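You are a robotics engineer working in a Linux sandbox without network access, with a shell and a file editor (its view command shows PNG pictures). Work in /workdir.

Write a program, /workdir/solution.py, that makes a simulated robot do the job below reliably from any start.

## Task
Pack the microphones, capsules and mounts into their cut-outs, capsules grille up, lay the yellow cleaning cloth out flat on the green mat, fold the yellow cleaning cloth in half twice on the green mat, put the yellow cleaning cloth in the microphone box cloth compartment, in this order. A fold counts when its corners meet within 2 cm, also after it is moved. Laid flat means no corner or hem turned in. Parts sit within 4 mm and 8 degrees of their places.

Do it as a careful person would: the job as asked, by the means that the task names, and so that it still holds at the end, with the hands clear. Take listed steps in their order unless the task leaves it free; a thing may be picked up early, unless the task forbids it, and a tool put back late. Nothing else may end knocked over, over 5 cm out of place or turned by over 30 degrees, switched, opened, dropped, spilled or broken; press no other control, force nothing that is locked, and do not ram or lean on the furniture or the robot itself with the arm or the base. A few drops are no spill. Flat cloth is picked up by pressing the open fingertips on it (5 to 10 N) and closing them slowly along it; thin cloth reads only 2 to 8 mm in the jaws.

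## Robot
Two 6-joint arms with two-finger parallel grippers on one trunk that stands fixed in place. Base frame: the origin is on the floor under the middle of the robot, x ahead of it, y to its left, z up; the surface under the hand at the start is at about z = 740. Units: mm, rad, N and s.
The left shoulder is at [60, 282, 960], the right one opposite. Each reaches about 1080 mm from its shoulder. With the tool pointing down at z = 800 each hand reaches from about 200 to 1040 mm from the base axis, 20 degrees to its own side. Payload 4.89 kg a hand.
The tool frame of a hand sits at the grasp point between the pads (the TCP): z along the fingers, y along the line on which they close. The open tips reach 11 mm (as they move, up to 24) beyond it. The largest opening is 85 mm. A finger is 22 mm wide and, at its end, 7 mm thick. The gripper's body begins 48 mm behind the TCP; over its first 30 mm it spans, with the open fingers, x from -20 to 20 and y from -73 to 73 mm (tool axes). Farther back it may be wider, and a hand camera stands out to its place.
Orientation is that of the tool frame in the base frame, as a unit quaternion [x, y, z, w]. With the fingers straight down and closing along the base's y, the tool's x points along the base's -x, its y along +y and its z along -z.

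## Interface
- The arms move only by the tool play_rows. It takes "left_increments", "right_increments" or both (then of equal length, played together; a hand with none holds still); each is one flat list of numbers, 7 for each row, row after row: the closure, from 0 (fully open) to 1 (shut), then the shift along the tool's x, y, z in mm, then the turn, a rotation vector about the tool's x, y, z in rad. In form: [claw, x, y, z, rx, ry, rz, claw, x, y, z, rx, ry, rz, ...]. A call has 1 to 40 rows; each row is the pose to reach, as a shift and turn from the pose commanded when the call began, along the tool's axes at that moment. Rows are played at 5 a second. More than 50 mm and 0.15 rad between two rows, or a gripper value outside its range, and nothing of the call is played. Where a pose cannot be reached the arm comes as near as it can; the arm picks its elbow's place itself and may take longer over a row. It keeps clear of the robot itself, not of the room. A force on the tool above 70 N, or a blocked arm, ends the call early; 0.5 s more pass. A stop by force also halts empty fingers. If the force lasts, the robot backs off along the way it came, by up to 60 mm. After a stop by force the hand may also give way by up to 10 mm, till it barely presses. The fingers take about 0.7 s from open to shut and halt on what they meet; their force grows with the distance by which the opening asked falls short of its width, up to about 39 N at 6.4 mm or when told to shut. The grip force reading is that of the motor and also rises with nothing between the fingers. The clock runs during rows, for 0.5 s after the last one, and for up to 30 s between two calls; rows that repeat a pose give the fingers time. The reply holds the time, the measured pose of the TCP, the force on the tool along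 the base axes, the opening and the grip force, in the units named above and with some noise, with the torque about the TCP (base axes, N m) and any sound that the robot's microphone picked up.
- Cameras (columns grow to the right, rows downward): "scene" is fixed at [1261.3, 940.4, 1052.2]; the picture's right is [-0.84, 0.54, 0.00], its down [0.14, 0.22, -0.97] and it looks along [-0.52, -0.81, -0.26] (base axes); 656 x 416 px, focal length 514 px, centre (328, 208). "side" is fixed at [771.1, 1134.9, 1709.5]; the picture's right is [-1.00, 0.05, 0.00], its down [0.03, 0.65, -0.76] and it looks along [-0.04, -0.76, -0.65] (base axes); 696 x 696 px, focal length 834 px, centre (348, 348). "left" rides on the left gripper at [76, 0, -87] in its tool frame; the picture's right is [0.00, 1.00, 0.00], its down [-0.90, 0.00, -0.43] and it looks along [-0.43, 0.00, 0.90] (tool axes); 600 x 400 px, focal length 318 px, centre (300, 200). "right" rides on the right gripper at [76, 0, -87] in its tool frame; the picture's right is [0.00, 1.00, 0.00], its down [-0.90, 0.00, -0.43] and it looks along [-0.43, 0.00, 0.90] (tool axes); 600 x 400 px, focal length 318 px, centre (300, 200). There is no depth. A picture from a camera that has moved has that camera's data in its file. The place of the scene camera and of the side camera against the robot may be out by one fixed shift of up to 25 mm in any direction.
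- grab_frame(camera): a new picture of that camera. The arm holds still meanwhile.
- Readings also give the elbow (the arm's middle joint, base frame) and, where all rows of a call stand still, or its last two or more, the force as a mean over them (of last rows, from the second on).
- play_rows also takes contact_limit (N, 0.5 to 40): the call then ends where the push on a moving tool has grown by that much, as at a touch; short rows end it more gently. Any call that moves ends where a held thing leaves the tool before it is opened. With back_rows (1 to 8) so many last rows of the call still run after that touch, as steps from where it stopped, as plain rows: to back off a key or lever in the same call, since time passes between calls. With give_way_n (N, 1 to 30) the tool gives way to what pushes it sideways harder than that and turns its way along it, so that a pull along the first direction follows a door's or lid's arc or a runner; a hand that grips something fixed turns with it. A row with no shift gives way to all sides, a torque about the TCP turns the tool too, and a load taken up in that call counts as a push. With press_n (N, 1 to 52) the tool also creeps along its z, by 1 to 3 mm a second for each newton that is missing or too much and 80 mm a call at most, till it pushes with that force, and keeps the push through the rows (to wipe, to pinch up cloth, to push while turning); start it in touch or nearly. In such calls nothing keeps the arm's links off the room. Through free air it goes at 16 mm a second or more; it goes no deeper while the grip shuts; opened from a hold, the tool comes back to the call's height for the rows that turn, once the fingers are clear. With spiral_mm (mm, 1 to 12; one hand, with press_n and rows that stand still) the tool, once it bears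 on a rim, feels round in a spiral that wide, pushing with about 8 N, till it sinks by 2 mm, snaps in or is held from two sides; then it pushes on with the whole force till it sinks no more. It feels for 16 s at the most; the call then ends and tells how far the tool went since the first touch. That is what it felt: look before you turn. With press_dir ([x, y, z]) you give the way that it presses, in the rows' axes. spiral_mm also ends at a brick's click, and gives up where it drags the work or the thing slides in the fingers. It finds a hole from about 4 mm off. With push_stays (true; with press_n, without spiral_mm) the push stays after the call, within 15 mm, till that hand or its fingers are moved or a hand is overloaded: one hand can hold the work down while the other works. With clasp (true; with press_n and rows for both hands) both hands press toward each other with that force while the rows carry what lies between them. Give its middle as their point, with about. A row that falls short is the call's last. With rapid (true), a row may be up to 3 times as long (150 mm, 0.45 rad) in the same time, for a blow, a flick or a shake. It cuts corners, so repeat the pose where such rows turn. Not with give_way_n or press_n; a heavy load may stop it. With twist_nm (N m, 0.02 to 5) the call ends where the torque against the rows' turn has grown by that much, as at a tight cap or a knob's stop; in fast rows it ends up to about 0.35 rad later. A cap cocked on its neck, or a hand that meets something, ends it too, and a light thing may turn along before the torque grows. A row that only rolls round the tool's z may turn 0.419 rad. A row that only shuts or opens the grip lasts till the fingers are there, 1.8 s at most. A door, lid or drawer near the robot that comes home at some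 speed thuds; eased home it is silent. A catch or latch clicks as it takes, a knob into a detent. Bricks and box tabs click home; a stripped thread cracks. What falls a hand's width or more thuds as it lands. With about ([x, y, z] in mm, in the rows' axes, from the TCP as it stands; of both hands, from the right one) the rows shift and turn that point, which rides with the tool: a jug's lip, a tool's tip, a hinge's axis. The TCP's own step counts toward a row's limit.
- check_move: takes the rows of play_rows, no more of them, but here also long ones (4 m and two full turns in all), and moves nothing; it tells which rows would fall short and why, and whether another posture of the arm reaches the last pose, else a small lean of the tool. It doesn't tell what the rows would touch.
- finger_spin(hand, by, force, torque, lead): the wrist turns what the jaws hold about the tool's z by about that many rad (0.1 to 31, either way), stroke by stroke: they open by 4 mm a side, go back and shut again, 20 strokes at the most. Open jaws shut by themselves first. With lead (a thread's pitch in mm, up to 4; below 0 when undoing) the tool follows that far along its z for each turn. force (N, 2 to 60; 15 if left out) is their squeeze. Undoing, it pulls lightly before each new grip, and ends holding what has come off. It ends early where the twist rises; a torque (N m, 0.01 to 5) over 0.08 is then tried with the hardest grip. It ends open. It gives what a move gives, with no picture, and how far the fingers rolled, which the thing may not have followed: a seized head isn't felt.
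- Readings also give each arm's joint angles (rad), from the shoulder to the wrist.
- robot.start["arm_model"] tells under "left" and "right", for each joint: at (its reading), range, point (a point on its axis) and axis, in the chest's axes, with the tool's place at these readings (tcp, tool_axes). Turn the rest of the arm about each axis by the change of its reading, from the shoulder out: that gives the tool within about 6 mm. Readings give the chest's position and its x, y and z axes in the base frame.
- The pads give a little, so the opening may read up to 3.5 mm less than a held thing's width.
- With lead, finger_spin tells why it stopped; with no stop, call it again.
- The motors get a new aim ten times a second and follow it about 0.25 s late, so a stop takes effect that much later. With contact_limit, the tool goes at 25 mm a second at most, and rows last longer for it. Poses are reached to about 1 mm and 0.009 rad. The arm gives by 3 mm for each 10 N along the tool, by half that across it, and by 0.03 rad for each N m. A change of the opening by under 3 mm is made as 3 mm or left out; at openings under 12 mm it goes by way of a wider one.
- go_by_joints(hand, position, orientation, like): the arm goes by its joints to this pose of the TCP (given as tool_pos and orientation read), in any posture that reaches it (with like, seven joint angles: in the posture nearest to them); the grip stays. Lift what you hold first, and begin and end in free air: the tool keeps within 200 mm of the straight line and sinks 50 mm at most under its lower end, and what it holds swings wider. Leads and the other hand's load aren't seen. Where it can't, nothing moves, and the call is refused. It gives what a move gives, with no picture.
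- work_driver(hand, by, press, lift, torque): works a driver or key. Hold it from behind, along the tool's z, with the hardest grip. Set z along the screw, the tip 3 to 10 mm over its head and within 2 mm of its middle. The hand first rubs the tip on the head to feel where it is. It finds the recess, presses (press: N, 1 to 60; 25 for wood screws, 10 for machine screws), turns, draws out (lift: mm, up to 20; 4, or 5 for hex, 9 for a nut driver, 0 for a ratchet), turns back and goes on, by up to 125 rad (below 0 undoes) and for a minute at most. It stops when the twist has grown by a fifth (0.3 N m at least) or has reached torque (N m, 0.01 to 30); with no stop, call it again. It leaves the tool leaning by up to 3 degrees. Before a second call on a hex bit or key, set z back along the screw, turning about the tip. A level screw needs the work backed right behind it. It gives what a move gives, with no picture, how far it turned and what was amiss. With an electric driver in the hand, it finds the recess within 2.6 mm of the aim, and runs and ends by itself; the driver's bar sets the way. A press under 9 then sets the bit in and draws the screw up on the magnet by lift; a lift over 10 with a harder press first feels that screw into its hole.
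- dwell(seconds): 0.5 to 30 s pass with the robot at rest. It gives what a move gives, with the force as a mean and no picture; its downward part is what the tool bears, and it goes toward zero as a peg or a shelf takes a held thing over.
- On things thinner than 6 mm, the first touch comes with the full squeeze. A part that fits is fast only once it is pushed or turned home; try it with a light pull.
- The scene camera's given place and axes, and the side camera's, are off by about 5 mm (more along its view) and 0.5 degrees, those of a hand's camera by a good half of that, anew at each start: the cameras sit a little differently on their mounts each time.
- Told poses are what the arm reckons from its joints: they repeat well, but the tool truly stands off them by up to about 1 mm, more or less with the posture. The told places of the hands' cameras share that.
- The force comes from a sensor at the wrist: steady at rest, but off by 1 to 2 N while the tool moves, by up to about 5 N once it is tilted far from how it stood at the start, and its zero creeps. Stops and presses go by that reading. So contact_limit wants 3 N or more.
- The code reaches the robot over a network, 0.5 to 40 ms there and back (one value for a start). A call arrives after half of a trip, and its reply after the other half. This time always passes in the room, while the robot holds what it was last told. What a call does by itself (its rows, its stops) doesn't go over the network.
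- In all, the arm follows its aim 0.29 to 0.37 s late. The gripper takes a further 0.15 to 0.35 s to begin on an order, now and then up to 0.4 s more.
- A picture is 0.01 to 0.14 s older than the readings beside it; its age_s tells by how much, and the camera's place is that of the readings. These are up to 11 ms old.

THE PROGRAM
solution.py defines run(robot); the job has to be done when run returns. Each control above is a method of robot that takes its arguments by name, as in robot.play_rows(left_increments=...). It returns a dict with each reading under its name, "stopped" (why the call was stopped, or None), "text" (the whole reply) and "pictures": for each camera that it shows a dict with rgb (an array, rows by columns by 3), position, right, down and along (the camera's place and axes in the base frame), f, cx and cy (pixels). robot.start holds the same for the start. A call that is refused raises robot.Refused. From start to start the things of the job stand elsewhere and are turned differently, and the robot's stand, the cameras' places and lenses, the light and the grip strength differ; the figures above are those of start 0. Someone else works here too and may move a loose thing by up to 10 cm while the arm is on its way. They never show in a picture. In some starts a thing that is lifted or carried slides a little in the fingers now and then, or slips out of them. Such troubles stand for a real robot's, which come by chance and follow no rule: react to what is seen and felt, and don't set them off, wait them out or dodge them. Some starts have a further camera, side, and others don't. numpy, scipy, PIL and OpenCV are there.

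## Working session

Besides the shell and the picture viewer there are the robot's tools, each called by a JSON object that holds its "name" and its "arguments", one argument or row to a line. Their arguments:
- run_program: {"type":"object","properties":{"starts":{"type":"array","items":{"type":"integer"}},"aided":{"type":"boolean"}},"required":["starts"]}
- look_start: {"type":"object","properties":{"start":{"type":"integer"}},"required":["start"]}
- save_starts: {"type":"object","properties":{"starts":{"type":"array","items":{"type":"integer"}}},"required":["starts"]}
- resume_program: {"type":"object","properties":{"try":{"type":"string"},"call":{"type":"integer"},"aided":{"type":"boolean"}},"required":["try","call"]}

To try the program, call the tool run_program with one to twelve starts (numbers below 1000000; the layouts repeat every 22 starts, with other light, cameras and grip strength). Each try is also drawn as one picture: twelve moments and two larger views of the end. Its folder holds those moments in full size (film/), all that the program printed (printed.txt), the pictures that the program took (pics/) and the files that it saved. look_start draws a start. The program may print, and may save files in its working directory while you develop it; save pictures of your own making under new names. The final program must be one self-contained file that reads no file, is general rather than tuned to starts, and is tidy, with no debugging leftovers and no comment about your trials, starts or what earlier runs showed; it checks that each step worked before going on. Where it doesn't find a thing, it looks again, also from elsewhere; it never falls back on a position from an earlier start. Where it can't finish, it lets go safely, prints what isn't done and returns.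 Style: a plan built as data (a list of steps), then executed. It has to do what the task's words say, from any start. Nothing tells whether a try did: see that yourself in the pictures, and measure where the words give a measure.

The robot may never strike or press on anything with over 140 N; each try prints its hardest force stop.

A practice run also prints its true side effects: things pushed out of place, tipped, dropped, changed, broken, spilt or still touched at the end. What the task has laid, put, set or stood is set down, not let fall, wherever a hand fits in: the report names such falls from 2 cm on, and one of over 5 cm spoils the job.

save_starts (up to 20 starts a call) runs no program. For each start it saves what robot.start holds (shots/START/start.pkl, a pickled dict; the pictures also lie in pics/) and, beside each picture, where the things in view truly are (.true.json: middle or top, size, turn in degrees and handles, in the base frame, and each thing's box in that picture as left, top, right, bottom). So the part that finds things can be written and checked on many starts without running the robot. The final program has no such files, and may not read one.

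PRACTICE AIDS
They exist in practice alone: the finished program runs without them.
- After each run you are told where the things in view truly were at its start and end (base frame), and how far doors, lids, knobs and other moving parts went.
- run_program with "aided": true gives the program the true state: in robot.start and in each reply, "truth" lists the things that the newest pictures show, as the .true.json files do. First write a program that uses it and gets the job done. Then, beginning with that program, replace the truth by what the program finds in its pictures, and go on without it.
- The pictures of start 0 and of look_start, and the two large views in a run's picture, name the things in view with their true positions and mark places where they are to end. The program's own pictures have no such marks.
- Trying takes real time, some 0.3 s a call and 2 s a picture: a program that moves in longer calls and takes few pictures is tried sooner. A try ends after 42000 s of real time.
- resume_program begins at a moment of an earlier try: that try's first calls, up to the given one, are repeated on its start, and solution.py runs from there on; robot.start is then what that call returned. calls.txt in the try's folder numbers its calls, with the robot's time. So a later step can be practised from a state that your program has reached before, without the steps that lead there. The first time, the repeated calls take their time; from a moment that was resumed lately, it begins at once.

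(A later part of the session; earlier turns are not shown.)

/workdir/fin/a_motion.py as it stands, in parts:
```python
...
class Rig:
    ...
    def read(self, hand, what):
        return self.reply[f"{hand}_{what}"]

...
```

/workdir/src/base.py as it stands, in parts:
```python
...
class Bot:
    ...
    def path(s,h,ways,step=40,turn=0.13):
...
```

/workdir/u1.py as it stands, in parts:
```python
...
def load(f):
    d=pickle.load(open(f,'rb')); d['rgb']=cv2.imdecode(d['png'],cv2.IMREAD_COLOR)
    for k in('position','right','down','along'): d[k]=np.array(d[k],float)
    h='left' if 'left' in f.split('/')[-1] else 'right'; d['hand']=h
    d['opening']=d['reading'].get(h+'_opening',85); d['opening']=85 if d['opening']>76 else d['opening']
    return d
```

```bash
cd /workdir; cat fin/i_fold.py; cat fin/j_plan.py
```

```text
# ---------------------------------------------------------------- folding and stowing

RIDGE, TWO_LAYERS, FOUR_LAYERS = 1.2, 1.2, 2.15       # the least openings of fingers that hold these
HALF = 148.5                      # the width of the halved cloth, with its rounded crease
CREASE = -189.0                   # the mat's y at which the first crease is to lie
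OVERHANGS = (27.5, 33.0, 30.0)    # by which the cloth juts over the table's edge, try by try
SCOOP = -0.85                     # the hands' tilt at the table's edge
OVER_EDGE = (-40, 60, 78.0)       # steps of the lower fingers: high before the table's edge,
BEFORE_EDGE = (-40, -45, 78.0)    # and low enough to pass under the jutting cloth
STAND = 110.0                     # the plate that bears the arms reaches so far ahead of them

# A point of the fingertips' course. The hand's body is tipped by `tilt` toward `line`, the direction of the closing line.
Station = namedtuple("Station", "point line tilt opening", defaults=[0.0])


def length_of(corners):
    near_right, far_right, far_left, near_left = corners
    return np.linalg.norm(far_right + far_left - near_right - near_left) / 2


def on_toe(toe, axes, opening):
    """The pose of a tilted hand in which the pad of its lower finger ends at this point."""
    return toe + axes[:, 1] * np.sign(axes[2, 1]) * opening / 2 + axes[:, 2] * shortening(opening), axes, opening


class Folder(ClothHands):
    """Folds the cloth and stows it.

    A pinch from above takes the top layer alone. So it serves for the first fold only;
    after that the cloth is slid a little over the table's edge and taken there by its faces.
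    It is carried to the box by the side with its four corners, so that these stay together.
    """

    corners = None            # of the folded cloth as it was last seen, near right first
    rejected = 0              # the folds that were found wanting; with each, small flaws count for less

    def look(self, oblong):
        square = quadrangle(self.scene.see_cloth(*((360.0, 3.0, np.pi / 2) if oblong else (300.0, 5.0))), self.scene.mat)
        self.corners = np.array([corner.point for corner in square])
        return square

    def check_fold(self, length, most_skew=np.inf):
        """Looks whether the folded cloth has this length, its width and full corners, and whether it lies smooth.

        The skew is the difference in length of its right and left sides; a skew crease sets the corners apart by twice as much.
        """
        square = self.look(length > HALF)
        excess = np.array([corner.lengths[0] for corner in square]) - [length, HALF, length, HALF]
        log("MEASURED", excess, [round(corner.gap, 1) for corner in square], dark_lines(self.scene.last_picture, self.scene.last_outline))
        if (excess.max() > 9 or excess.min() < -12 or abs(excess[0] - excess[2]) > most_skew
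                or max(corner.gap for corner in square) > min(9 + self.rejected, 12)
                or dark_lines(self.scene.last_picture, self.scene.last_outline) > 200 + 30 * self.rejected):
            self.rejected += 1
            raise Halt("the cloth's sides and corners do not meet as they should")

    def fold_once(self):
        """Pinches up the middle line, so that both halves hang down together, and draws them down on their side."""
        scene, way = self.scene, self.mat_axis(-1)
        corners = [corner.point for corner in quadrangle(scene.last_outline, scene.mat)]
        right, left = (corners[0] + corners[1]) / 2, (corners[2] + corners[3]) / 2
        middle = scene.on_mat(max(self.front() + 140, -20), CREASE + 15, 2 * LAYER + 0.7)
        along, length = unit(left - right), length_of(corners) / 2 - 20
        line = angle_of(along) + np.pi / 2
        twist, inward = wrap(angle_of(way) - line), {"left": -along, "right": along}
        allowance = -0.8 * LAYER * heading(line)          # the upper half has the longer way round the crease
        spots = {"left": left - along * 17 + allowance, "right": right + along * 17 + allowance}

        def courses(tips):
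            ends = {hand: middle + turn(UP * twist) @ at(tip - (left + right) / 2 - 1.5 * inward[hand], 0) for hand, tip in tips.items()}
            return {hand: descent(end, way, length, self.run_up(ends, way, length)) for hand, end in ends.items()}

        grips = self.plan({hand: [Hold(spot, line, 40.0)] for hand, spot in spots.items()}, twist, courses(spots))
        if grips is None:
            raise Halt("the hands can't reach the line of the fold")
        ways = courses({hand: grip.tip for hand, grip in grips.items()})
        tops = {hand: course[0] + UP * 15 for hand, course in ways.items()}
        if not (self.pinch(grips, 1, 0.0, RIDGE) and self.hoist(grips, tops, tops["left"][2] - TABLE, 28.0) and self.carry(grips, ways, 25.0)):
            raise Halt("the hands lost the cloth")
        self.sweep(grips, {hand: course[-1] for hand, course in ways.items()}, 36.0)
        scene.cloth = middle - 60 * way
        self.check_fold(2 * HALF)

    def poses_along(self, courses):
        """For each hand the poses at its stations, all with one lean, which is as small as its reach allows; or None."""
        options = {hand: [] for hand in courses}
        for (hand, course), side, lean in itertools.product(courses.items(), (1, -1), np.arange(-0.6, 0.71, 0.05)):
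            arm = self.arms[hand]
            poses = [(point, tilted(tool_down(line + side * np.pi / 2, side * lean), heading(line), tilt), opening)
                     for point, line, tilt, opening in course]
            rolls = np.array([arm.posture(*pose[:2])[1] for pose in poses])
            if all(arm.reaches(*pose[:2], 3.0) for pose in poses) and abs(np.diff(rolls)).max() < 2.0:
                if room_at_box(self.scene.box, np.concatenate([arm.body(*pose) for pose in poses])) > 0:
                    options[hand].append((lean ** 2 + 0.01 * abs(rolls).max(), poses))
        for choice in sorted(itertools.product(*options.values()), key=lambda choice: sum(cost for cost, _ in choice)):
            poses = {hand: option[1] for hand, option in zip(options, choice)}
            if self.rig.gap(poses) > 4:
                log("POSES", [round(cost ** 0.5, 2) for cost, _ in choice])
                return poses
        return None

    def slide(self, courses):
        """Presses the open fingertips on the cloth at the first of their stations, and slides it along the others."""
        rig = self.rig
        poses = self.poses_along({hand: [course[0]._replace(point=course[0].point + UP * 68)] + course for hand, course in courses.items()})
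        if poses is None:
            raise Halt("the hands can't reach the folded cloth")
        must(rig.move(**{hand: [self.raised(hand), over] + [self.low(hand, at(spot, TABLE + rise), axes, opening) for rise in (25, 12, 4, 4)]
                         for hand, (over, (spot, axes, opening), *_) in poses.items()}))
        rig.play({hand: [(self.arms[hand].tip + spot - own[1][0], axes, opening) for spot, axes, opening in own[1:2] * 7 + own[1:] + own[-1:] * 2]
                  for hand, own in poses.items()}, press_n=6)
        rig.move(step=15, **{hand: [(self.arms[hand].tip + UP * rise,) for rise in (10, 70)] for hand in poses})

    def slide_to_edge(self, length, overhang):
        """Slides the cloth of this length till it juts so far over the table's edge."""
        scene = self.scene
        goal = scene.on_mat(scene.edge - overhang + length, CREASE + HALF / 2)
        for attempt in range(5):
            near_right, far_right, far_left, near_left = self.corners
            if abs(np.linalg.norm(far_left - far_right) - HALF) > 14 or not -overhang < length_of(self.corners) - length < 10:
                break
            far, axis = (far_right + far_left) / 2, unit(far_right + far_left - near_right - near_left)
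            twist = wrap(scene.mat[2] - angle_of(axis))
            log("SLIDE", (within(scene.mat, far) - within(scene.mat, goal))[:2], round(np.degrees(twist), 1))
            if (abs(within(scene.mat, far) - within(scene.mat, goal))[:2] < [4 + attempt, 6 + attempt]).all() and abs(twist) < 0.05:
                return
            offsets = {hand: corner - far - axis * (length - overhang - 42) + np.cross(UP, axis) * inset + UP * 12
                       for hand, corner, inset in (("left", far_left, -20), ("right", far_right, 20))}
            count = 3 + int(np.linalg.norm(goal - far) / 14 + 8 * abs(twist))
            self.slide({hand: [Station(point, scene.mat[2], 0.0, 40.0) for point in np.linspace(far + offset, goal + turn(UP * twist) @ offset, count)]
                        for hand, offset in offsets.items()})
            scene.cloth = goal - self.mat_axis() * length / 2
            self.look(length > 1.5 * HALF)
        raise Halt("the cloth does not slide to the table's edge as it is")

    def turn_round(self):
        """Turns the folded cloth to the left on the mat, so that its four corners come to the near side."""
        scene, (near_right, far_right, far_left, near_left) = self.scene, self.corners
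        start, goal = self.corners.mean(0), scene.on_mat(scene.edge + 115, CREASE + HALF / 2 + 15)
        twist = wrap(scene.mat[2] + np.pi / 2 - angle_of(far_right + far_left - near_right - near_left))
        lines = angle_of(far_left - near_right) + np.linspace(0, twist, 24)
        self.slide({"left": [Station(middle + 10 * heading(line) + UP * 12, line, 0.0, FULL_OPEN)
                             for middle, line in zip(np.linspace(start, goal, 24), lines)]})
        scene.cloth = goal
        self.check_fold(HALF)

    def scoop(self, y):
        """The stations at which a hand comes down before the table's edge, reaches under the jutting cloth and holds it."""
        scene = self.scene
        return [Station(scene.on_mat(scene.edge + x, y, z), scene.mat[2], SCOOP, opening)
                for x, z, opening in ((-20, 85, 70.0), (-20, -15, 70.0), (22, -15, 70.0), (-6, 4, 0.0))]

    def move_toes(self, poses, hands, *steps, step=12, hold=0):
        """Moves the lower fingers' ends through the steps (ahead, up, opening), measured from where they are to hold the cloth."""
        ahead, ways = self.mat_axis(), {}
        for hand in hands:
            toe, axes, _ = poses[hand][3]
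            ways[hand] = [on_toe(toe + ahead * (x - 11 * abs(axes[:, 0] @ ahead)) + UP * z, axes, opening) for x, z, opening in steps]
        return self.rig.move(step=step, hold=hold, **ways)

    def take(self, poses, hands, least):
        """Raises the jutting cloth on the lower fingers and shuts the upper ones on it; backs out again unless they hold all of it."""
        rising = [(2, -32, 70.0), (-7, -20, 62.0), (-8, -8, 48.0)] + [(0, 0, opening) for opening in (36, 28, 20, 13, GATHERED)]
        if not (self.move_toes(poses, hands, (2, -45, 78.0), hold=1) or self.move_toes(poses, hands, *rising, step=8)):
            self.shut(hands)
            log("EDGE", [(hand, self.rig.read(hand, "opening"), self.rig.read(hand, "grip_force")) for hand in hands])
            if all(self.holds(hand, least) for hand in hands) and not ("left" in hands and self.layer_hangs(poses)):
                return True
        self.back_out(poses, hands)
        return False

    def back_out(self, poses, hands):
        self.move_toes(poses, hands, (0, 0, 36.0), (-24, -6, 60.0), (-40, -20, 70.0), BEFORE_EDGE)

    def layer_hangs(self, poses):
        """Lifts the cloth a little, and looks whether a loose corner stays behind on the table's edge, under the left fingers."""
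        scene = self.scene
        self.bring({hand: [(own[3][0] + 4 * self.mat_axis() + UP * 15, own[3][1])] for hand, own in poses.items()})
        picture, y = scene.picture("left"), within(scene.mat, poses["left"][3][0])[1]
        face = placed(scene.mat, [[(scene.edge - 4, y + aside, z) for aside in range(-16, 3, 2)] for z in range(-12, 0, 2)])
        rgb = sample(np.float32(picture["rgb"]), project(picture, face))
        log("HANGS", np.percentile((rgb[..., 1] - rgb[..., 2]) / (rgb.sum(2) + 10), [10, 75, 95]).round(2).tolist())
        return np.mean(rgb[..., 1] - rgb[..., 2] > 0.2 * (rgb.sum(2) + 10)) > 0.25

    def take_halved(self, poses):
        return self.take(poses, HANDS, TWO_LAYERS)

    def take_quartered(self, poses):
        """Four layers droop far, so the right hand goes first; by lifting the crease it lifts the loose corners for the left one."""
        if self.take(poses, ["right"], FOUR_LAYERS):
            if any(self.take(poses, ["left"], FOUR_LAYERS) for _ in range(3)):
                return True
            self.back_out(poses, ["right"])
        return False

    def take_at_edge(self, poses, take):
        """Brings the hands down before the table's edge and takes the cloth in this way; raises them again unless that works."""
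        must(self.rig.move(**{hand: [self.raised(hand)] for hand in HANDS}) or self.move_toes(poses, HANDS, OVER_EDGE, BEFORE_EDGE, step=45))
        if take(poses):
            return True
        self.move_toes(poses, HANDS, OVER_EDGE)
        return False

    def bring(self, poses):
        if not self.follow(poses, 23.0):
            raise Halt("the hands lost the cloth")

    def release(self, way, opening):
        """Opens the upper fingers and draws the hands off the cloth's end, this way."""
        ways = {}
        for hand, arm in self.arms.items():
            tip = on_toe(arm.tip + UP, arm.axes, opening)[0]
            ways[hand] = [(tip, None, opening)] + [(tip + way * out + UP * rise,) for out, rise in ((20, 4), (30, 22), (30, 60))]
        self.rig.move(step=10, **ways)

    def fold_again(self):
        """Takes the halved cloth by its near end and brings that over to its far end."""
        scene, corners = self.scene, self.corners
        if scene.on_mat(scene.edge - 120, CREASE)[0] < self.arms["left"].base[0] + STAND:
            raise Hopeless("the robot's stand leaves the hands no room at the table's edge")
        lengths = {"left": np.linalg.norm(corners[2] - corners[3]), "right": np.linalg.norm(corners[1] - corners[0])}
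        for overhang in OVERHANGS:
            self.slide_to_edge(length_of(corners), overhang)
            near_right, far_right, far_left, near_left = within(scene.mat, self.corners)
            sides = {"left": (near_left[1] - 12, far_left - [0, 11, 0]), "right": (near_right[1] + 12, far_right + [0, 13, 0])}
            poses = next(filter(None, (self.poses_along({hand: self.flip(*side, lengths[hand], tilt) for hand, side in sides.items()})
                                       for tilt in (0.5, 0.42, 0.35, 0.2))), None)
            if poses is None:
                raise Halt("the hands can't reach under the cloth")
            if self.take_at_edge(poses, self.take_halved):
                self.bring({hand: own[4:7] for hand, own in poses.items()})
                shift = self.drift()
                self.bring({hand: [(tip + share * shift, axes) for share, (tip, axes, _) in zip(
                    (0.5, 0.8, 1.0), own[7:9] + [self.low(hand, at(own[9][0], TABLE + 5.5), own[9][1])])] for hand, own in poses.items()})
                self.release(self.mat_axis(), 16.0)
                scene.cloth = self.corners[1:3].mean(0) - self.mat_axis() * HALF / 2
                return self.check_fold(HALF, 7.0)
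            self.look(True)
        raise Halt("the hands do not get both layers")

    def drift(self):
        """By how much the cloth has shifted as it was taken; seen at its far end, half way through the flip."""
        scene, most = self.scene, 16
        chart = cloth_chart(scene.picture("left"), np.r_[self.corners[2, :2], scene.mat[2]], 90.0, 3.0, 1.0)
        before = cv2.fillPoly(np.zeros_like(chart.seen, np.float32), [np.int32(chart.cell(scene.last_outline).round())], 1.0)
        now = np.float32(chart.shows("yellow")) - chart.shows("green")
        shift = most - np.array(cv2.minMaxLoc(cv2.matchTemplate(before, now[most:-most, most:-most], cv2.TM_CCORR))[3])
        log("DRIFT", shift)
        return turn(UP * scene.mat[2]) @ at(shift * (abs(shift) > (3, 4)) * (abs(shift) < most), 0)

    def flip(self, y, far, length, tilt):
        """The stations that bring the near end of a side of this length, taken at this y, to its far end; the last is for letting go."""
        scene, start = self.scene, self.scene.edge - 5.5
        end = 2 * far[0] - length - start - 5
        hinge, radius = (start + end) / 2 + 6, (end - start) / 2 - 8
        arc = [(hinge - radius * np.cos(angle), radius * np.sin(angle), angle / np.pi, leaning)
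               for angle, leaning in ((0.39, -0.6), (1.03, -0.3), (1.57, 0.0), (2.1, tilt / 2), (2.65, tilt))]
        return self.scoop(y) + [Station(scene.on_mat(x, y + share * (far[1] - y), z), scene.mat[2], leaning)
                                for x, z, share, leaning in arc + [(end, 14, 1.0, tilt), (end + 24, 36, 1.0, tilt)]]

    def stow(self):
        """Takes the folded cloth by the side with its corners, lets it hang and draws it into the compartment."""
        scene, length = self.scene, length_of(self.corners)
        for overhang in OVERHANGS:
            self.slide_to_edge(length, overhang)
            scene.inspect()
            ways = [heading(scene.box[2] + quarter * np.pi / 2) for quarter in range(4)]
            costs = [abs(wrap(angle_of(way) - scene.mat[2] - np.pi - 0.7)) + more for way, more in zip(ways, (0.0, 0.9, 0.0, 0.6))]
            plans = ((ways[index], self.poses_along(self.into_box(ways[index], tilt)))
                     for tilts in ((0.52, 0.42), (0.3, 0.62)) for index in np.argsort(costs) for tilt in tilts)
            way, poses = next((plan for plan in plans if plan[1]), (None, None))
            if poses is None:
                raise Halt("the hands can't bring the cloth to the box")
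            log("STOW", round(np.degrees(wrap(angle_of(way) - scene.mat[2] - np.pi))), round(np.degrees(angle_of(way) - scene.box[2])) % 360, round(poses["left"][-1][1][2, 1], 2))
            if self.take_at_edge(poses, self.take_quartered):
                scene.cloth = at(compartment_of(scene.box), TABLE)
                self.bring({hand: own[4:-1] for hand, own in poses.items()})
                self.release(way, 36.0)
                self.smooth_corners(self.check_stowed(), poses["left"][-2][0])
                return self.check_stowed()
            self.look(False)
        raise Halt("the hands do not get all layers")

    def into_box(self, way, tilt):
        """For each hand the stations from the table's edge into the compartment, leading this way; the last is for letting go."""
        scene, ahead, corners = self.scene, self.scene.mat[2], within(self.scene.mat, self.corners)
        length, twist = corners[1:3, 0].mean() - scene.edge + 3, wrap(angle_of(way) - ahead - np.pi)
        y, half = (corners[3, 1] + corners[0, 1]) / 2, (corners[3, 1] - corners[0, 1]) / 2 - 15
        end = placed(scene.box, [0, COMPARTMENT + 6, FLOOR + 14]) + way * (length - HALF / 2 - 4)
        above, *down = descent(end, way, length, 85)
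        swing = np.linspace(scene.on_mat(scene.edge + 100, y, length + 25), above + UP * 25, 5)
        middle = [Station(scene.on_mat(scene.edge + 20, y, 50), ahead, -0.6)]
        middle += [Station(point, ahead + share * twist, -tilt) for point, share in zip(swing, np.linspace(0, 1, 5))]
        middle += [Station(point, ahead + twist, -tilt) for point in down]
        middle += [Station(end + way * 14 + UP * 14, ahead + twist, -tilt, 36.0)]
        return {hand: self.scoop(y + side * half) + [station._replace(point=station.point + side * half * heading(station.line + np.pi / 2))
                                                     for station in middle] for hand, side in zip(HANDS, (1, -1))}

    def smooth_corners(self, outline, near):
        """Wipes the stowed cloth's corners, near this point, outward and down; the fingers may have lifted them in letting go."""
        scene = self.scene
        corner = min(quadrangle(outline, scene.box), key=lambda corner: np.linalg.norm(corner.point - near))
        lines = angle_of(corner.out) + np.array([0.0, 0.3, -0.3])
        holds = [Hold(at(corner.point - 64 * heading(line), TABLE), line, 14.0, abs(line - lines[0])) for line in lines]
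        grips = self.plan({"left": holds}, 0.0, {"left": [holds[0].spot + UP * 70]})
        lack = max(20 + clearance(corner.point, compartment_of(scene.box), COMPARTMENT_HALF), 0)
        log("WIPE", within(scene.box, corner.point), round(lack), grips and (round(grips["left"].hold.cost, 1), round(57 * np.hypot(*grips["left"].axes[2, :2]))))
        if grips and lack < 12 and scene.travel("left", grips["left"].tip + UP * 80, grips["left"].axes, 14.0):
            if not self.rig.move(**self.approach(grips, 4)):
                self.smooth(grips, np.pad(np.linspace(14, 72 - 1.4 * lack, 11), (5, 2), "edge").tolist(), 4, 2)

    def check_stowed(self):
        """The cloth's outline, if it lies within the compartment and is still as small as it was folded."""
        for attempt in range(3):
            picture = self.scene.inspect(attempt)
            compartment = compartment_of(self.scene.box)
            outline, whole = yellow_area(picture, compartment, height=FLOOR + 6)
            if outline is not None and whole:
                size = cv2.minAreaRect(np.float32(outline[:, :2]))[1]
                log("STOWED", np.array(size), round(clearance(outline, compartment, COMPARTMENT_HALF).max(), 1), round(area_of(outline) / HALF ** 2, 2))
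                if clearance(outline, compartment, COMPARTMENT_HALF).max() < 4 and HALF - 25 < min(size) and max(size) < HALF + 13:
                    return outline
        raise Halt("the cloth does not lie folded in its compartment")


# ---------------------------------------------------------------- the plan

Step = namedtuple("Step", "name action tries go_to", defaults=[3, None])         # after a failure, work goes on at `go_to` or here


def make_plan(scene, packer, flattener, folder):
    """A part that can't be packed waits till the others, which may hem it in, are out of its way."""
    parts = {f"pack {kind} {number}": partial(packer.pack, kind, index)
             for kind in ("microphone", "capsule", "mount") for number, index in ((1, 1), (2, 0))}
    first, *following = [*parts, "check the packed parts"]
    flatten = "lay the cloth out flat"
    return [
        Step("find the box", scene.locate_box),
        *[Step(name, action, 3, after) for (name, action), after in zip(parts.items(), following)],
        Step(following[-1], packer.check, 4, first),
        Step("find the mat", scene.locate_mat),
        Step("slide the box off the mat", packer.park_box),
        Step("find the table's edge", scene.locate_edge),
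        Step(flatten, flattener.flatten, 6),
        Step("fold the cloth in half", folder.fold_once, 8, flatten),
        Step("fold it in half again", folder.fold_again, 6, flatten),
        Step("turn its corners to the front", folder.turn_round, 6, flatten),
        Step("put it in its compartment", folder.stow, 6, flatten),
        Step("check the packed parts again", packer.check, 1),
    ]


def execute(plan, failures, recover):
    """Does the steps in their order, taking a detour where one fails; returns those that are left undone."""
    names, tries, index = [step.name for step in plan], [step.tries for step in plan], 0
    while index < len(plan) and all(tries):
        step = plan[index]
        try:
            log("STEP", step.name)
            step.action()
            index += 1
        except failures as reason:
            print(f"{step.name}: {reason}")
            log("FAILED", step.name, reason)
            tries[index] = 0 if isinstance(reason, Hopeless) else tries[index] - 1
            if tries[index]:
                index = names.index(step.go_to or step.name)
            with suppress(*failures):
                recover()
    return names[index:]


def run(robot):
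    scene = Scene(robot)
    packer, flattener, folder = Packer(scene), Flattener(scene), Folder(scene)

    def let_go():
        if scene.edge is None:
            for hand in HANDS:
                packer.let_go(hand, max(scene.arms[hand].opening, 36.0))
        else:
            folder.set_down()

    tidying = [Step("slide the box back", packer.return_box),
               Step("clear the hands", lambda: scene.go("left", *scene.rest_pose("left")))]
    failures = (Halt, robot.Refused, ValueError, IndexError, cv2.error)       # the last three from shapes that can't be fitted
    undone = [name for plan in (make_plan(scene, packer, flattener, folder), tidying) for name in execute(plan, failures, let_go)]
    print("Not done: " + "; ".join(undone) if undone else "All steps are done.")
```

```bash
cd /workdir; for s in 6602 6607 6609; do echo "== $s"; tail -n 12 runs/052_start$s/log.txt | cut -c1-260; tail -n 8 runs/052_start$s/calls.txt | cut -c1-260; done; cat fin/dev.py | cut -c1-220
```

```text
== 6602
EDGE [('left', 3.2, 21.1)]
  #157 t=443.3 n=2 l [633.3, 474.1, 775.7] F[2.1, -2.7, 0.3] o3.2 g21.0 r [552.4, 384.7, 768.3] F[0.0, 0.4, -2.1] o4.4 g20.8
  #158 pic p031 left [[648, 484, 772], [649, 480, 770], [655, 477, 762], [652, 480, 767]] 0.25 772.0
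HANGS [0.07, 0.12, 0.13]
  #159 t=451.6 n=38 l [604.1, -1.9, 805.2] F[5.1, 9.6, 50.0] o2.8 g20.5 r [691.8, -82.5, 777.1] F[0.4, 2.3, 2.1] o4.4 g20.8
LOST the left hand fell short [2.8, 4.4]
  #160 t=454.4 n=1 l [603.9, -2.8, 807.5] F[-0.7, -1.1, 3.3] o31.5 g0.1 r [692.2, -82.7, 776.0] F[0.3, 2.0, 1.1] o31.3 g0.1
  #161 t=455.5 n=2 l [600.6, -0.1, 837.8] F[-0.3, 0.4, -0.1] o29.9 g0.1 r [692.3, -82.7, 855.7] F[-0.6, 0.9, -1.8] o30.4 g0.2
FAILED put it in its compartment the hands lost the cloth
  #162 t=456.4 n=1 l [600.6, 0.0, 837.8] F[-0.4, 0.2, -0.2] o29.9 g0.0 r [692.3, -82.7, 856.0] F[-0.1, 1.4, -2.4] o30.4 g0.0
  #163 t=457.3 n=1 l [600.6, -0.9, 860.6] F[-0.2, 0.0, -0.2] o29.9 g0.1 r [692.4, -82.7, 858.5] F[-0.9, 0.9, -2.0] o30.4 g0.1
STEP lay the cloth out flat
156 441.5 s play_rows
157 443.3 s play_rows
158 443.3 s grab_frame
159 451.6 s play_rows
160 454.4 s play_rows
161 455.5 s play_rows
162 456.4 s play_rows
163 457.3 s play_rows
== 6607
  #143 t=374.1 n=2 l [639.8, 404.2, 774.6] F[-0.3, -0.7, -2.0] o3.1 g15.8 r [553.2, 315.9, 770.8] F[0.0, -1.9, 2.0] o4.4 g20.7
  #144 pic p031 left [[645, 412, 776], [649, 402, 768], [653, 412, 769], [650, 411, 772]] 0.24 776.0
HANGS [0.12, 0.14, 0.15]
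  #145 t=382.8 n=40 l [476.1, 39.5, 805.6] F[3.0, -6.3, 21.5] o3.1 g15.3 r [383.3, -42.9, 792.1] F[0.9, -1.9, 1.7] o4.4 g20.6
  #146 t=383.9 n=2 l [467.4, 50.1, 805.1] F[2.2, -6.4, 50.1] o2.9 g15.5 r [373.9, -31.3, 780.3] F[2.8, -0.5, 3.1] o4.4 g21.8
LOST the left hand fell short [2.9, 4.4]
  #147 t=389.5 n=1 l [464.3, 52.5, 785.2] F[-0.5, -0.9, 4.0] o34.3 g4.2 r [373.2, -32.2, 780.2] F[0.4, -1.5, 1.5] o30.4 g0.1
  #148 t=390.6 n=2 l [464.6, 52.3, 859.2] F[0.0, -0.6, -1.9] o29.1 g0.2 r [373.8, -31.9, 859.8] F[0.3, -1.8, 1.4] o30.4 g0.0 stopped in row 2 (left hand): the held thing left the tool; the commanded pose is now the measured one
FAILED put it in its compartment the hands lost the cloth
  #149 t=392.2 n=1 l [464.6, 52.1, 859.4] F[0.1, -0.6, -1.6] o31.2 g0.1 r [374.0, -31.8, 859.9] F[0.3, -1.8, 1.3] o30.4 g0.1
  #150 t=393.1 n=1 l [464.8, 52.3, 860.7] F[0.3, -0.4, -1.4] o31.2 g0.1 r [373.9, -31.8, 859.9] F[0.4, -1.6, 1.4] o30.4 g0.2
STEP lay the cloth out flat
143 374.1 s play_rows
144 374.1 s grab_frame
145 382.8 s play_rows
146 383.9 s play_rows
147 389.5 s play_rows
148 390.6 s play_rows
149 392.2 s play_rows
150 393.1 s play_rows
== 6609
EDGE [('left', 3.3, 25.8)]
  #161 t=455.5 n=2 l [634.0, 472.0, 774.2] F[0.5, 0.4, 0.6] o3.3 g25.7 r [549.4, 382.6, 768.6] F[-0.1, 1.2, -3.2] o4.0 g27.7
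  #162 pic p032 left [[652, 480, 768], [649, 479, 770], [650, 481, 770], [644, 475, 772]] 0.25 772.0
HANGS [0.06, 0.12, 0.12]
  #163 t=464.0 n=38 l [603.8, 1.9, 804.5] F[5.1, 12.0, 49.6] o2.9 g23.8 r [688.7, -81.0, 777.2] F[0.4, 0.4, 2.4] o3.5 g27.2
LOST the left hand fell short [2.9, 3.5]
  #164 t=466.3 n=1 l [603.2, -0.7, 807.0] F[-1.1, -0.7, 3.8] o30.8 g0.0 r [688.4, -80.1, 778.8] F[-4.2, 3.8, 7.2] o29.3 g0.1
  #165 t=467.4 n=2 l [600.2, 3.5, 837.7] F[-0.1, 0.8, 0.2] o29.9 g0.0 r [689.7, -81.5, 856.4] F[0.5, -1.6, -1.4] o29.7 g0.0
FAILED put it in its compartment the hands lost the cloth
  #166 t=468.4 n=1 l [600.2, 3.5, 838.1] F[-0.1, 1.3, 0.2] o29.9 g0.0 r [690.0, -81.4, 856.6] F[0.6, -1.4, -1.6] o29.7 g0.1
  #167 t=469.3 n=1 l [600.4, 3.5, 861.3] F[-0.5, 1.1, 0.1] o29.9 g0.1 r [690.1, -81.2, 858.9] F[0.7, -1.0, -1.9] o29.7 g0.1
STEP lay the cloth out flat
160 454.4 s play_rows
161 455.5 s play_rows
162 455.6 s grab_frame
163 464.0 s play_rows
164 466.3 s play_rows
165 467.4 s play_rows
166 468.4 s play_rows
167 469.3 s play_rows


import pickle, time, traceback
np.set_printoptions(precision=1, suppress=True, linewidth=200, legacy='1.25')
_LOG = open("log.txt", "w")
def log(*a):
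    print(*a, file=_LOG, flush=True)
class DevRobot:
    def __init__(s, robot):
        s.r = robot; s.start = dict(robot.start); s.start.setdefault('arm_model', {'left': {'point': [[60, 420, 0]]}, 'right': {'point': [[60, -420, 0]]}}); s.Refused = robot.Refused; s.n = 0; s.truth = robot.start.get("
    def __getattr__(s, name):
        f = getattr(s.r, name)
        def g(**kw):
            r = f(**kw); s.calls += 1
            if r.get("truth"): s.truth = r["truth"]
            if "time" in r:
                rows = max([len(v) // 7 for k, v in kw.items() if k.endswith("_increments")] or [0])
                if r["time"] - s.t < rows / 5 and not r["stopped"]: log("EARLY", r["text"].replace("\n", " | ")[:1500])
                s.t = r["time"]; s.last = r
                hs = [h for h in HANDS if h + "_increments" in kw]
                log(f"  #{s.calls} t={s.t} n={max([len(kw[h+'_increments'])//7 for h in hs] or [0])}", *[f"{h[0]} {r[h+'_tool_pos']} F{r[h+'_force']} o{r[h+'_opening']} g{r[h+'_grip_force']}" for h in hs], *([r["stopped"
            if name == "grab_frame":
                s.n += 1
                p = r["pictures"][kw["camera"]]
                d = {k: v for k, v in p.items() if k != "rgb"}
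                d.update(png=cv2.imencode(".png", p["rgb"])[1], truth=r.get("truth"), reading={k: v for k, v in s.last.items() if k not in ("pictures", "text", "truth")}, call=s.calls)
                pickle.dump(d, open(f"p{s.n:03d}_{kw['camera']}.pkl", "wb"))
                c = s.thing("yellow cleaning cloth")
                log(f"  #{s.calls} pic p{s.n:03d} {kw['camera']}", *([np.array(c[0]["own_corners"]).astype(int).tolist(), c[0]["lies_open"], c[0]["top_z"]] if c and r.get("truth") else []))
            return r
        return g
    def thing(s, name):
        return [x for x in (s.truth or []) if x["name"] == name]
WALL = [1e9]
def truth(scene):
    T=scene.rig.robot.thing('yellow cleaning cloth')
    return (within(scene.mat,np.array(T[0]['own_corners'],float)),T[0]['lies_open'],T[0]['top_z']-740) if T else (np.zeros((4,3)),0,0)
def stage(scene,name,outline=None):
    c,o,z=truth(scene)
    d=dict(name=name,pic=scene.rig.robot.n,t=scene.rig.robot.t,true=c.round().tolist(),open=o,top=z,spread=float(np.linalg.norm(c[:,None,:2]-c[:,:2],axis=2).max().round()),spread3=float(np.linalg.norm(c[:,None]-c,axis=2)
    if outline is not None:
        q=quadrangle(outline,scene.mat); d.update(area=round(area_of(outline)/292**2,3),quad=[within(scene.mat,k.point)[:2].round().tolist() for k in q],gaps=[round(k.gap,1) for k in q])
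    log('STAGE',d)
_see=Scene.see_cloth
def see(scene,height=540.,*a):
    if height>500 and scene.rig.robot.t>WALL[0]: raise KeyboardInterrupt
    o=_see(scene,height,*a); stage(scene,{540:'look',360:'fold1',300:'fold2'}[int(height)],o); return o
Scene.see_cloth=see
_cs=Folder.check_stowed
def cs(f):
    try: return _cs(f)
    finally: stage(f.scene,'stowed')
Folder.check_stowed=cs
def peek(f,name,cam='scene'):
    f.rig.picture(cam); c,o,z=truth(f.scene); log('PEEK',name,f.rig.robot.n,c.round().tolist(),'sp',np.linalg.norm(c[:,None]-c,axis=2).max().round(),[within(f.scene.mat,a.tip).round().tolist() for a in f.arms.values()],[
_fo=Folder.follow
def fo(f,ways,step):
    if step==23.: peek(f,'gripped','left')
    r=_fo(f,ways,step)
    if step==23.: peek(f,'laid','left')
    return r
Folder.follow=fo
_run=run
def main(robot): _run(robot)
def run(robot):
    try: main(DevRobot(robot))
    except KeyboardInterrupt: print('out of time')
    except Exception as e: log(traceback.format_exc()); print('EXC',repr(e)[:100])
```

```bash
cd /workdir; python3 - <<'E'
import os,glob,re,time,collections
runs=collections.defaultdict(list)
for d in glob.glob('runs/*_start*'):
    runs[os.path.basename(d)[:3]].append(d)
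for r in sorted(runs)[-22:]:
    rows=[]
    for d in runs[r]:
        try:
            last=open(d+'/calls.txt').read().strip().split('\n')[-1]
            m=re.findall(r'([\d.]+) ?s',last)
            ts=[os.path.getmtime(f) for f in glob.glob(d+'/*')+glob.glob(d+'/pics/*')]
            rows.append((last[:40],time.strftime('%d %H:%M',time.gmtime(min(ts))),time.strftime('%H:%M',time.gmtime(max(ts)))))
        except Exception as e: rows.append((repr(e)[:30],))
    print(r,len(rows),rows[:3])
E
grep -n "def follow" -A32 fin/g_hands.py
```

```text
031 1 [('199 389.3 s grab_frame', '01 00:00', '17:23')]
032 1 [('198 393.0 s grab_frame', '01 00:00', '17:39')]
033 12 [('167 274.2 s grab_frame', '01 00:00', '18:14'), ('118 228.7 s grab_frame', '01 00:00', '18:05'), ('110 172.6 s grab_frame', '01 00:00', '18:02')]
034 12 [('370 920.8 s play_rows', '01 00:00', '21:03'), ('393 935.0 s play_rows', '01 00:00', '20:53'), ('351 911.5 s play_rows', '01 00:00', '20:50')]
035 1 [('215 447.8 s grab_frame', '01 00:00', '22:34')]
036 1 [('218 440.3 s play_rows', '01 00:00', '22:58')]
037 1 [('236 476.6 s grab_frame', '01 00:00', '23:31')]
038 1 [('246 512.0 s grab_frame', '01 00:00', '23:55')]
039 12 [('382 936.4 s play_rows', '01 00:00', '02:45'), ('345 881.9 s play_rows', '01 00:00', '02:30'), ('304 662.1 s play_rows', '01 00:00', '01:46')]
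040 1 [('17 35.9 s grab_frame', '01 00:00', '03:04')]
041 10 [('112 188.9 s play_rows', '01 00:00', '03:18'), ('117 170.4 s grab_frame', '01 00:00', '03:18'), ('107 150.9 s grab_frame', '01 00:00', '03:17')]
042 12 [('249 527.6 s grab_frame', '01 00:00', '04:14'), ('281 520.8 s grab_frame', '01 00:00', '04:14'), ('280 529.5 s grab_frame', '01 00:00', '04:16')]
043 1 [('2 21.0 s dwell', '01 00:00', '04:50')]
044 1 [('2 21.0 s dwell', '01 00:00', '04:52')]
045 12 [('379 921.5 s play_rows', '01 00:00', '07:20'), ('357 876.9 s play_rows', '01 00:00', '07:10'), ('361 940.5 s play_rows', '01 00:00', '07:26')]
046 1 [('251 550.3 s grab_frame', '01 00:00', '08:36')]
047 1 [('417 847.0 s grab_frame', '01 00:00', '09:36')]
048 12 [('279 448.3 s play_rows', '01 00:00', '10:16'), ('289 639.8 s play_rows', '01 00:00', '10:56'), ('313 693.3 s play_rows', '01 00:00', '11:03')]
049 12 [('517 1410.5 s play_rows', '01 00:00', '15:57'), ('598 1464.7 s play_rows', '01 00:00', '16:17'), ('581 1527.1 s play_rows', '01 00:00', '16:26')]
050 12 [('141 318.9 s grab_frame', '01 00:00', '18:52'), ('189 546.5 s play_rows', '01 00:00', '19:22'), ('219 567.3 s grab_frame', '01 00:00', '19:23')]
051 12 [('367 903.1 s play_rows', '01 00:00', '21:33'), ('532 1415.7 s play_rows', '01 00:00', '22:44'), ('580 1651.7 s play_rows', '01 00:00', '23:13')]
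052 12 [('163 457.3 s play_rows', '01 00:00', '02:21'), ('143 396.4 s play_rows', '01 00:00', '02:17'), ('167 469.3 s play_rows', '01 00:00', '02:22')]
162:    def follow(self, ways, step):
163-        """Moves the pinched cloth along the ways; if it is lost, sets down what is left."""
164-        stopped = self.rig.move(step=step, hold=1, **ways)
165-        if stopped or not all(map(self.holds, ways)):
166-            log("LOST", stopped, [self.rig.read(hand, "opening") for hand in ways])
167-            self.set_down(any(self.depth(pose[0]) < 0 for way in ways.values() for pose in way))
168-            return False
169-        return True
170-
171-    def hoist(self, grips, goals, height, step):
172-        """Lifts the cloth straight up to this height and swings it to the goals."""
173-        twist = next(iter(grips.values())).twist
174-        swings = arcs({hand: at(self.arms[hand].tip, TABLE + height) for hand in grips}, goals, twist)
175-        return self.follow({hand: [(point, made @ grip.axes) for point, made in swings[hand]] + [(goals[hand], grip.last_axes)]
176-                            for hand, grip in grips.items()}, step)
177-
178-    def carry(self, grips, courses, step):
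179-        return self.follow({hand: [self.low(hand, point, grips[hand].last_axes) for point in course]
180-                            for hand, course in courses.items()}, step)
181-
182-    def sweep(self, grips, ends, length):
183-        """Lets go, and brushes the pinched ridge down and outward with the inner finger."""
184-        ways = {}
185-        for hand, grip in grips.items():
186-            out = heading(grip.hold.line + grip.twist)
187-            ways[hand] = [self.low(hand, ends[hand] + out * share * length, grip.last_axes, 16.0)
188-                          for share in (0, 0, 0, 0, 0.15, 0.3, 0.5, 0.75, 1)]
189-            ways[hand] += [(ways[hand][-1][0] + UP * rise,) for rise in (10, 35, 75)]
190-        if self.rig.move(**ways):
191-            self.set_down()
192-
193-    def smooth(self, grips, openings, press, lead=0):
194-        """Opens under a press, the inner finger at rest, so that the outer one wipes outward; the fingers lead by so many rows."""
```

```bash
cd /workdir; ls runs/051_start5516 | head -20; python3 - <<'E'
import pickle,cv2,numpy as np,glob
rows=[]
for s,(a,b) in {6600:(31,35),6616:(31,32)}.items():
    ims=[]
    for n in (a,b):
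        f=glob.glob(f'runs/052_start{s}/p{n:03d}_*.pkl')[0]
        d=pickle.load(open(f,'rb')); im=cv2.imdecode(d['png'],1)[...,::-1]
        ims.append(cv2.resize(im,(840,560)))
    rows.append(np.hstack(ims))
cv2.imwrite('/tmp/wipe.png',np.vstack(rows))
E
tail -n 22 runs/052_start6616/log.txt | cut -c1-230; echo; tail -n 26 runs/052_start6600/log.txt | cut -c1-230; for d in runs/051_*; do echo $d $(tail -n1 $d/calls.txt); done
```

```text
calls.txt
film
film.png
pics
printed.txt
solution.py
  #139 t=345.0 n=38 l [477.8, 42.4, 792.2] F[1.5, 1.7, 23.9] o3.2 g28.3 r [567.1, -40.6, 779.2] F[2.7, 1.7, 1.8] o4.0 g21.3
  #140 t=348.1 n=12 l [466.1, 34.5, 851.2] F[-1.3, -2.0, -0.8] o36.0 g0.0 r [557.9, -50.8, 847.1] F[2.6, 0.5, -1.1] o36.0 g0.1
  #141 t=349.2 n=2 l [431.4, 95.3, 880.3] F[-0.6, -1.5, -0.1] o36.0 g0.1 r [593.6, -111.7, 876.7] F[3.0, 0.7, -0.7] o36.0 g0.1
  #142 t=354.3 n=22 l [626.6, 19.7, 1020.5] F[-1.0, 0.4, 0.4] o85.2 g0.0 r [402.5, -379.2, 1060.9] F[-0.1, 0.5, -0.8] o85.2 g0.1
  #143 pic p031 left [[461, 50, 761], [464, 45, 767], [459, 49, 769], [464, 41, 773]] 0.24 795.0
track [0.3 0.3] -0.01 1.0
STOWED [157.3 147.2] -14.2 0.96
STAGE {'name': 'stowed', 'pic': 31, 't': 354.3, 'true': [[-109.0, -432.0, 21.0], [-104.0, -434.0, 27.0], [-110.0, -434.0, 29.0], [-101.0, -436.0, 33.0]], 'open': 0.24, 'top': 55.0, 'spread': 9.0, 'spread3': 15.0}
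WIPE [-73.8 151.2   0. ] 7 (0.0, 0)
  #144 t=359.6 n=21 l [513.0, 48.4, 852.9] F[-0.3, 0.2, 0.1] o13.5 g0.1
  #145 t=361.3 n=5 l [514.5, 48.5, 794.5] F[-3.5, 0.9, 33.9] o14.5 g2.0
  #146 t=366.2 n=18 l [489.3, 50.3, 780.5] F[-0.5, -0.6, 0.5] o62.8 g0.1
  #147 t=367.6 n=4 l [488.8, 50.5, 850.1] F[0.7, 0.2, -0.2] o62.5 g0.1
  #148 t=372.5 n=21 l [627.4, 19.1, 1020.6] F[-0.9, 0.3, 0.2] o84.8 g0.0
  #149 pic p032 left [[439, 54, 749], [441, 50, 752], [437, 52, 752], [439, 44, 758]] 0.22 775.0
track [-0.2 -0. ] -0.03 0.98
STOWED [156.3 137.9] 3.6 0.89
STAGE {'name': 'stowed', 'pic': 32, 't': 372.5, 'true': [[-128.0, -445.0, 9.0], [-123.0, -446.0, 12.0], [-128.0, -448.0, 12.0], [-120.0, -452.0, 18.0]], 'open': 0.22, 'top': 35.0, 'spread': 10.0, 'spread3': 13.0}
STEP check the packed parts again
STEP slide the box back
STEP clear the hands
  #150 t=376.3 n=13 l [401.2, 378.2, 1064.4] F[0.1, -0.5, 0.6] o84.8 g0.0

  #138 pic p031 left [[554, 170, 770], [556, 170, 767], [554, 174, 768], [554, 170, 769]] 0.24 792.0
track [ 0.1 -0.2] 0.0 0.97
STOWED [152.7 157.5] -4.3 0.99
STAGE {'name': 'stowed', 'pic': 31, 't': 366.4, 'true': [[-128.0, -284.0, 30.0], [-126.0, -283.0, 27.0], [-130.0, -281.0, 28.0], [-128.0, -284.0, 29.0]], 'open': 0.24, 'top': 52.0, 'spread': 4.0, 'spread3': 5.0}
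WIPE [-85.9 142.8   0. ] 0 (0.0, 0)
  #139 t=369.6 n=10 l [562.1, 117.9, 852.1] F[-1.2, -0.1, 0.4] o14.4 g0.0
  #140 t=372.0 n=5 l [562.2, 116.2, 781.0] F[-0.6, -0.2, 0.3] o12.5 g0.0
  #141 t=377.4 n=18 l [559.8, 144.2, 766.1] F[-3.0, -4.8, 4.2] o72.8 g0.5
  #142 t=378.9 n=4 l [560.7, 145.6, 833.9] F[-1.0, -0.1, 0.2] o71.2 g0.1
  #143 t=381.6 n=10 l [525.0, 5.1, 1018.5] F[-0.3, 0.1, 0.2] o85.1 g0.1
  #144 pic p032 left [[552, 205, 776], [556, 204, 771], [554, 205, 773], [555, 204, 775]] 0.22 778.0
track [1.6 5.9] -1.09 0.34
  #145 t=384.4 n=10 l [497.0, 232.5, 1193.4] F[-0.8, 0.0, -0.8] o85.1 g0.0
  #146 pic p033 left [[552, 205, 776], [556, 204, 771], [554, 205, 773], [555, 204, 775]] 0.22 778.0
  #147 t=387.7 n=9 l [526.8, 14.8, 1046.1] F[-0.2, -0.1, 0.3] o85.1 g0.0
  #148 pic p034 left [[552, 205, 776], [556, 204, 771], [554, 205, 773], [555, 204, 775]] 0.22 778.0
box [512.6  31.5   5.4] 0.8962264150943396
  #149 t=390.0 n=5 l [528.4, 13.1, 1021.2] F[-0.4, -0.4, 0.2] o85.1 g0.0
  #150 pic p035 left [[552, 205, 776], [556, 204, 771], [554, 205, 773], [555, 204, 775]] 0.22 778.0
track [-0.3 -0.3] 0.01 0.93
STOWED [139.3 158.5] -2.5 0.91
STAGE {'name': 'stowed', 'pic': 35, 't': 390.0, 'true': [[-154.0, -261.0, 36.0], [-150.0, -259.0, 31.0], [-152.0, -259.0, 33.0], [-151.0, -259.0, 35.0]], 'open': 0.22, 'top': 38.0, 'spread': 4.0, 'spread3': 6.0}
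STEP check the packed parts again
STEP slide the box back
STEP clear the hands
  #151 t=393.6 n=12 l [400.7, 377.8, 1065.0] F[-0.9, -0.3, 0.3] o85.1 g0.0
runs/051_start5500 415 1050.6 s play_rows
runs/051_start5501 367 903.1 s play_rows
runs/051_start5504 397 1036.7 s play_rows
runs/051_start5506 314 692.7 s play_rows
runs/051_start5507 462 1141.9 s play_rows
runs/051_start5508 580 1651.7 s play_rows
runs/051_start5510 618 1672.4 s play_rows
runs/051_start5512 727 1979.0 s play_rows
runs/051_start5514 716 2036.5 s play_rows
runs/051_start5516 454 1164.4 s play_rows
runs/051_start5517 532 1415.7 s play_rows
runs/051_start5519 491 1175.7 s play_rows
```

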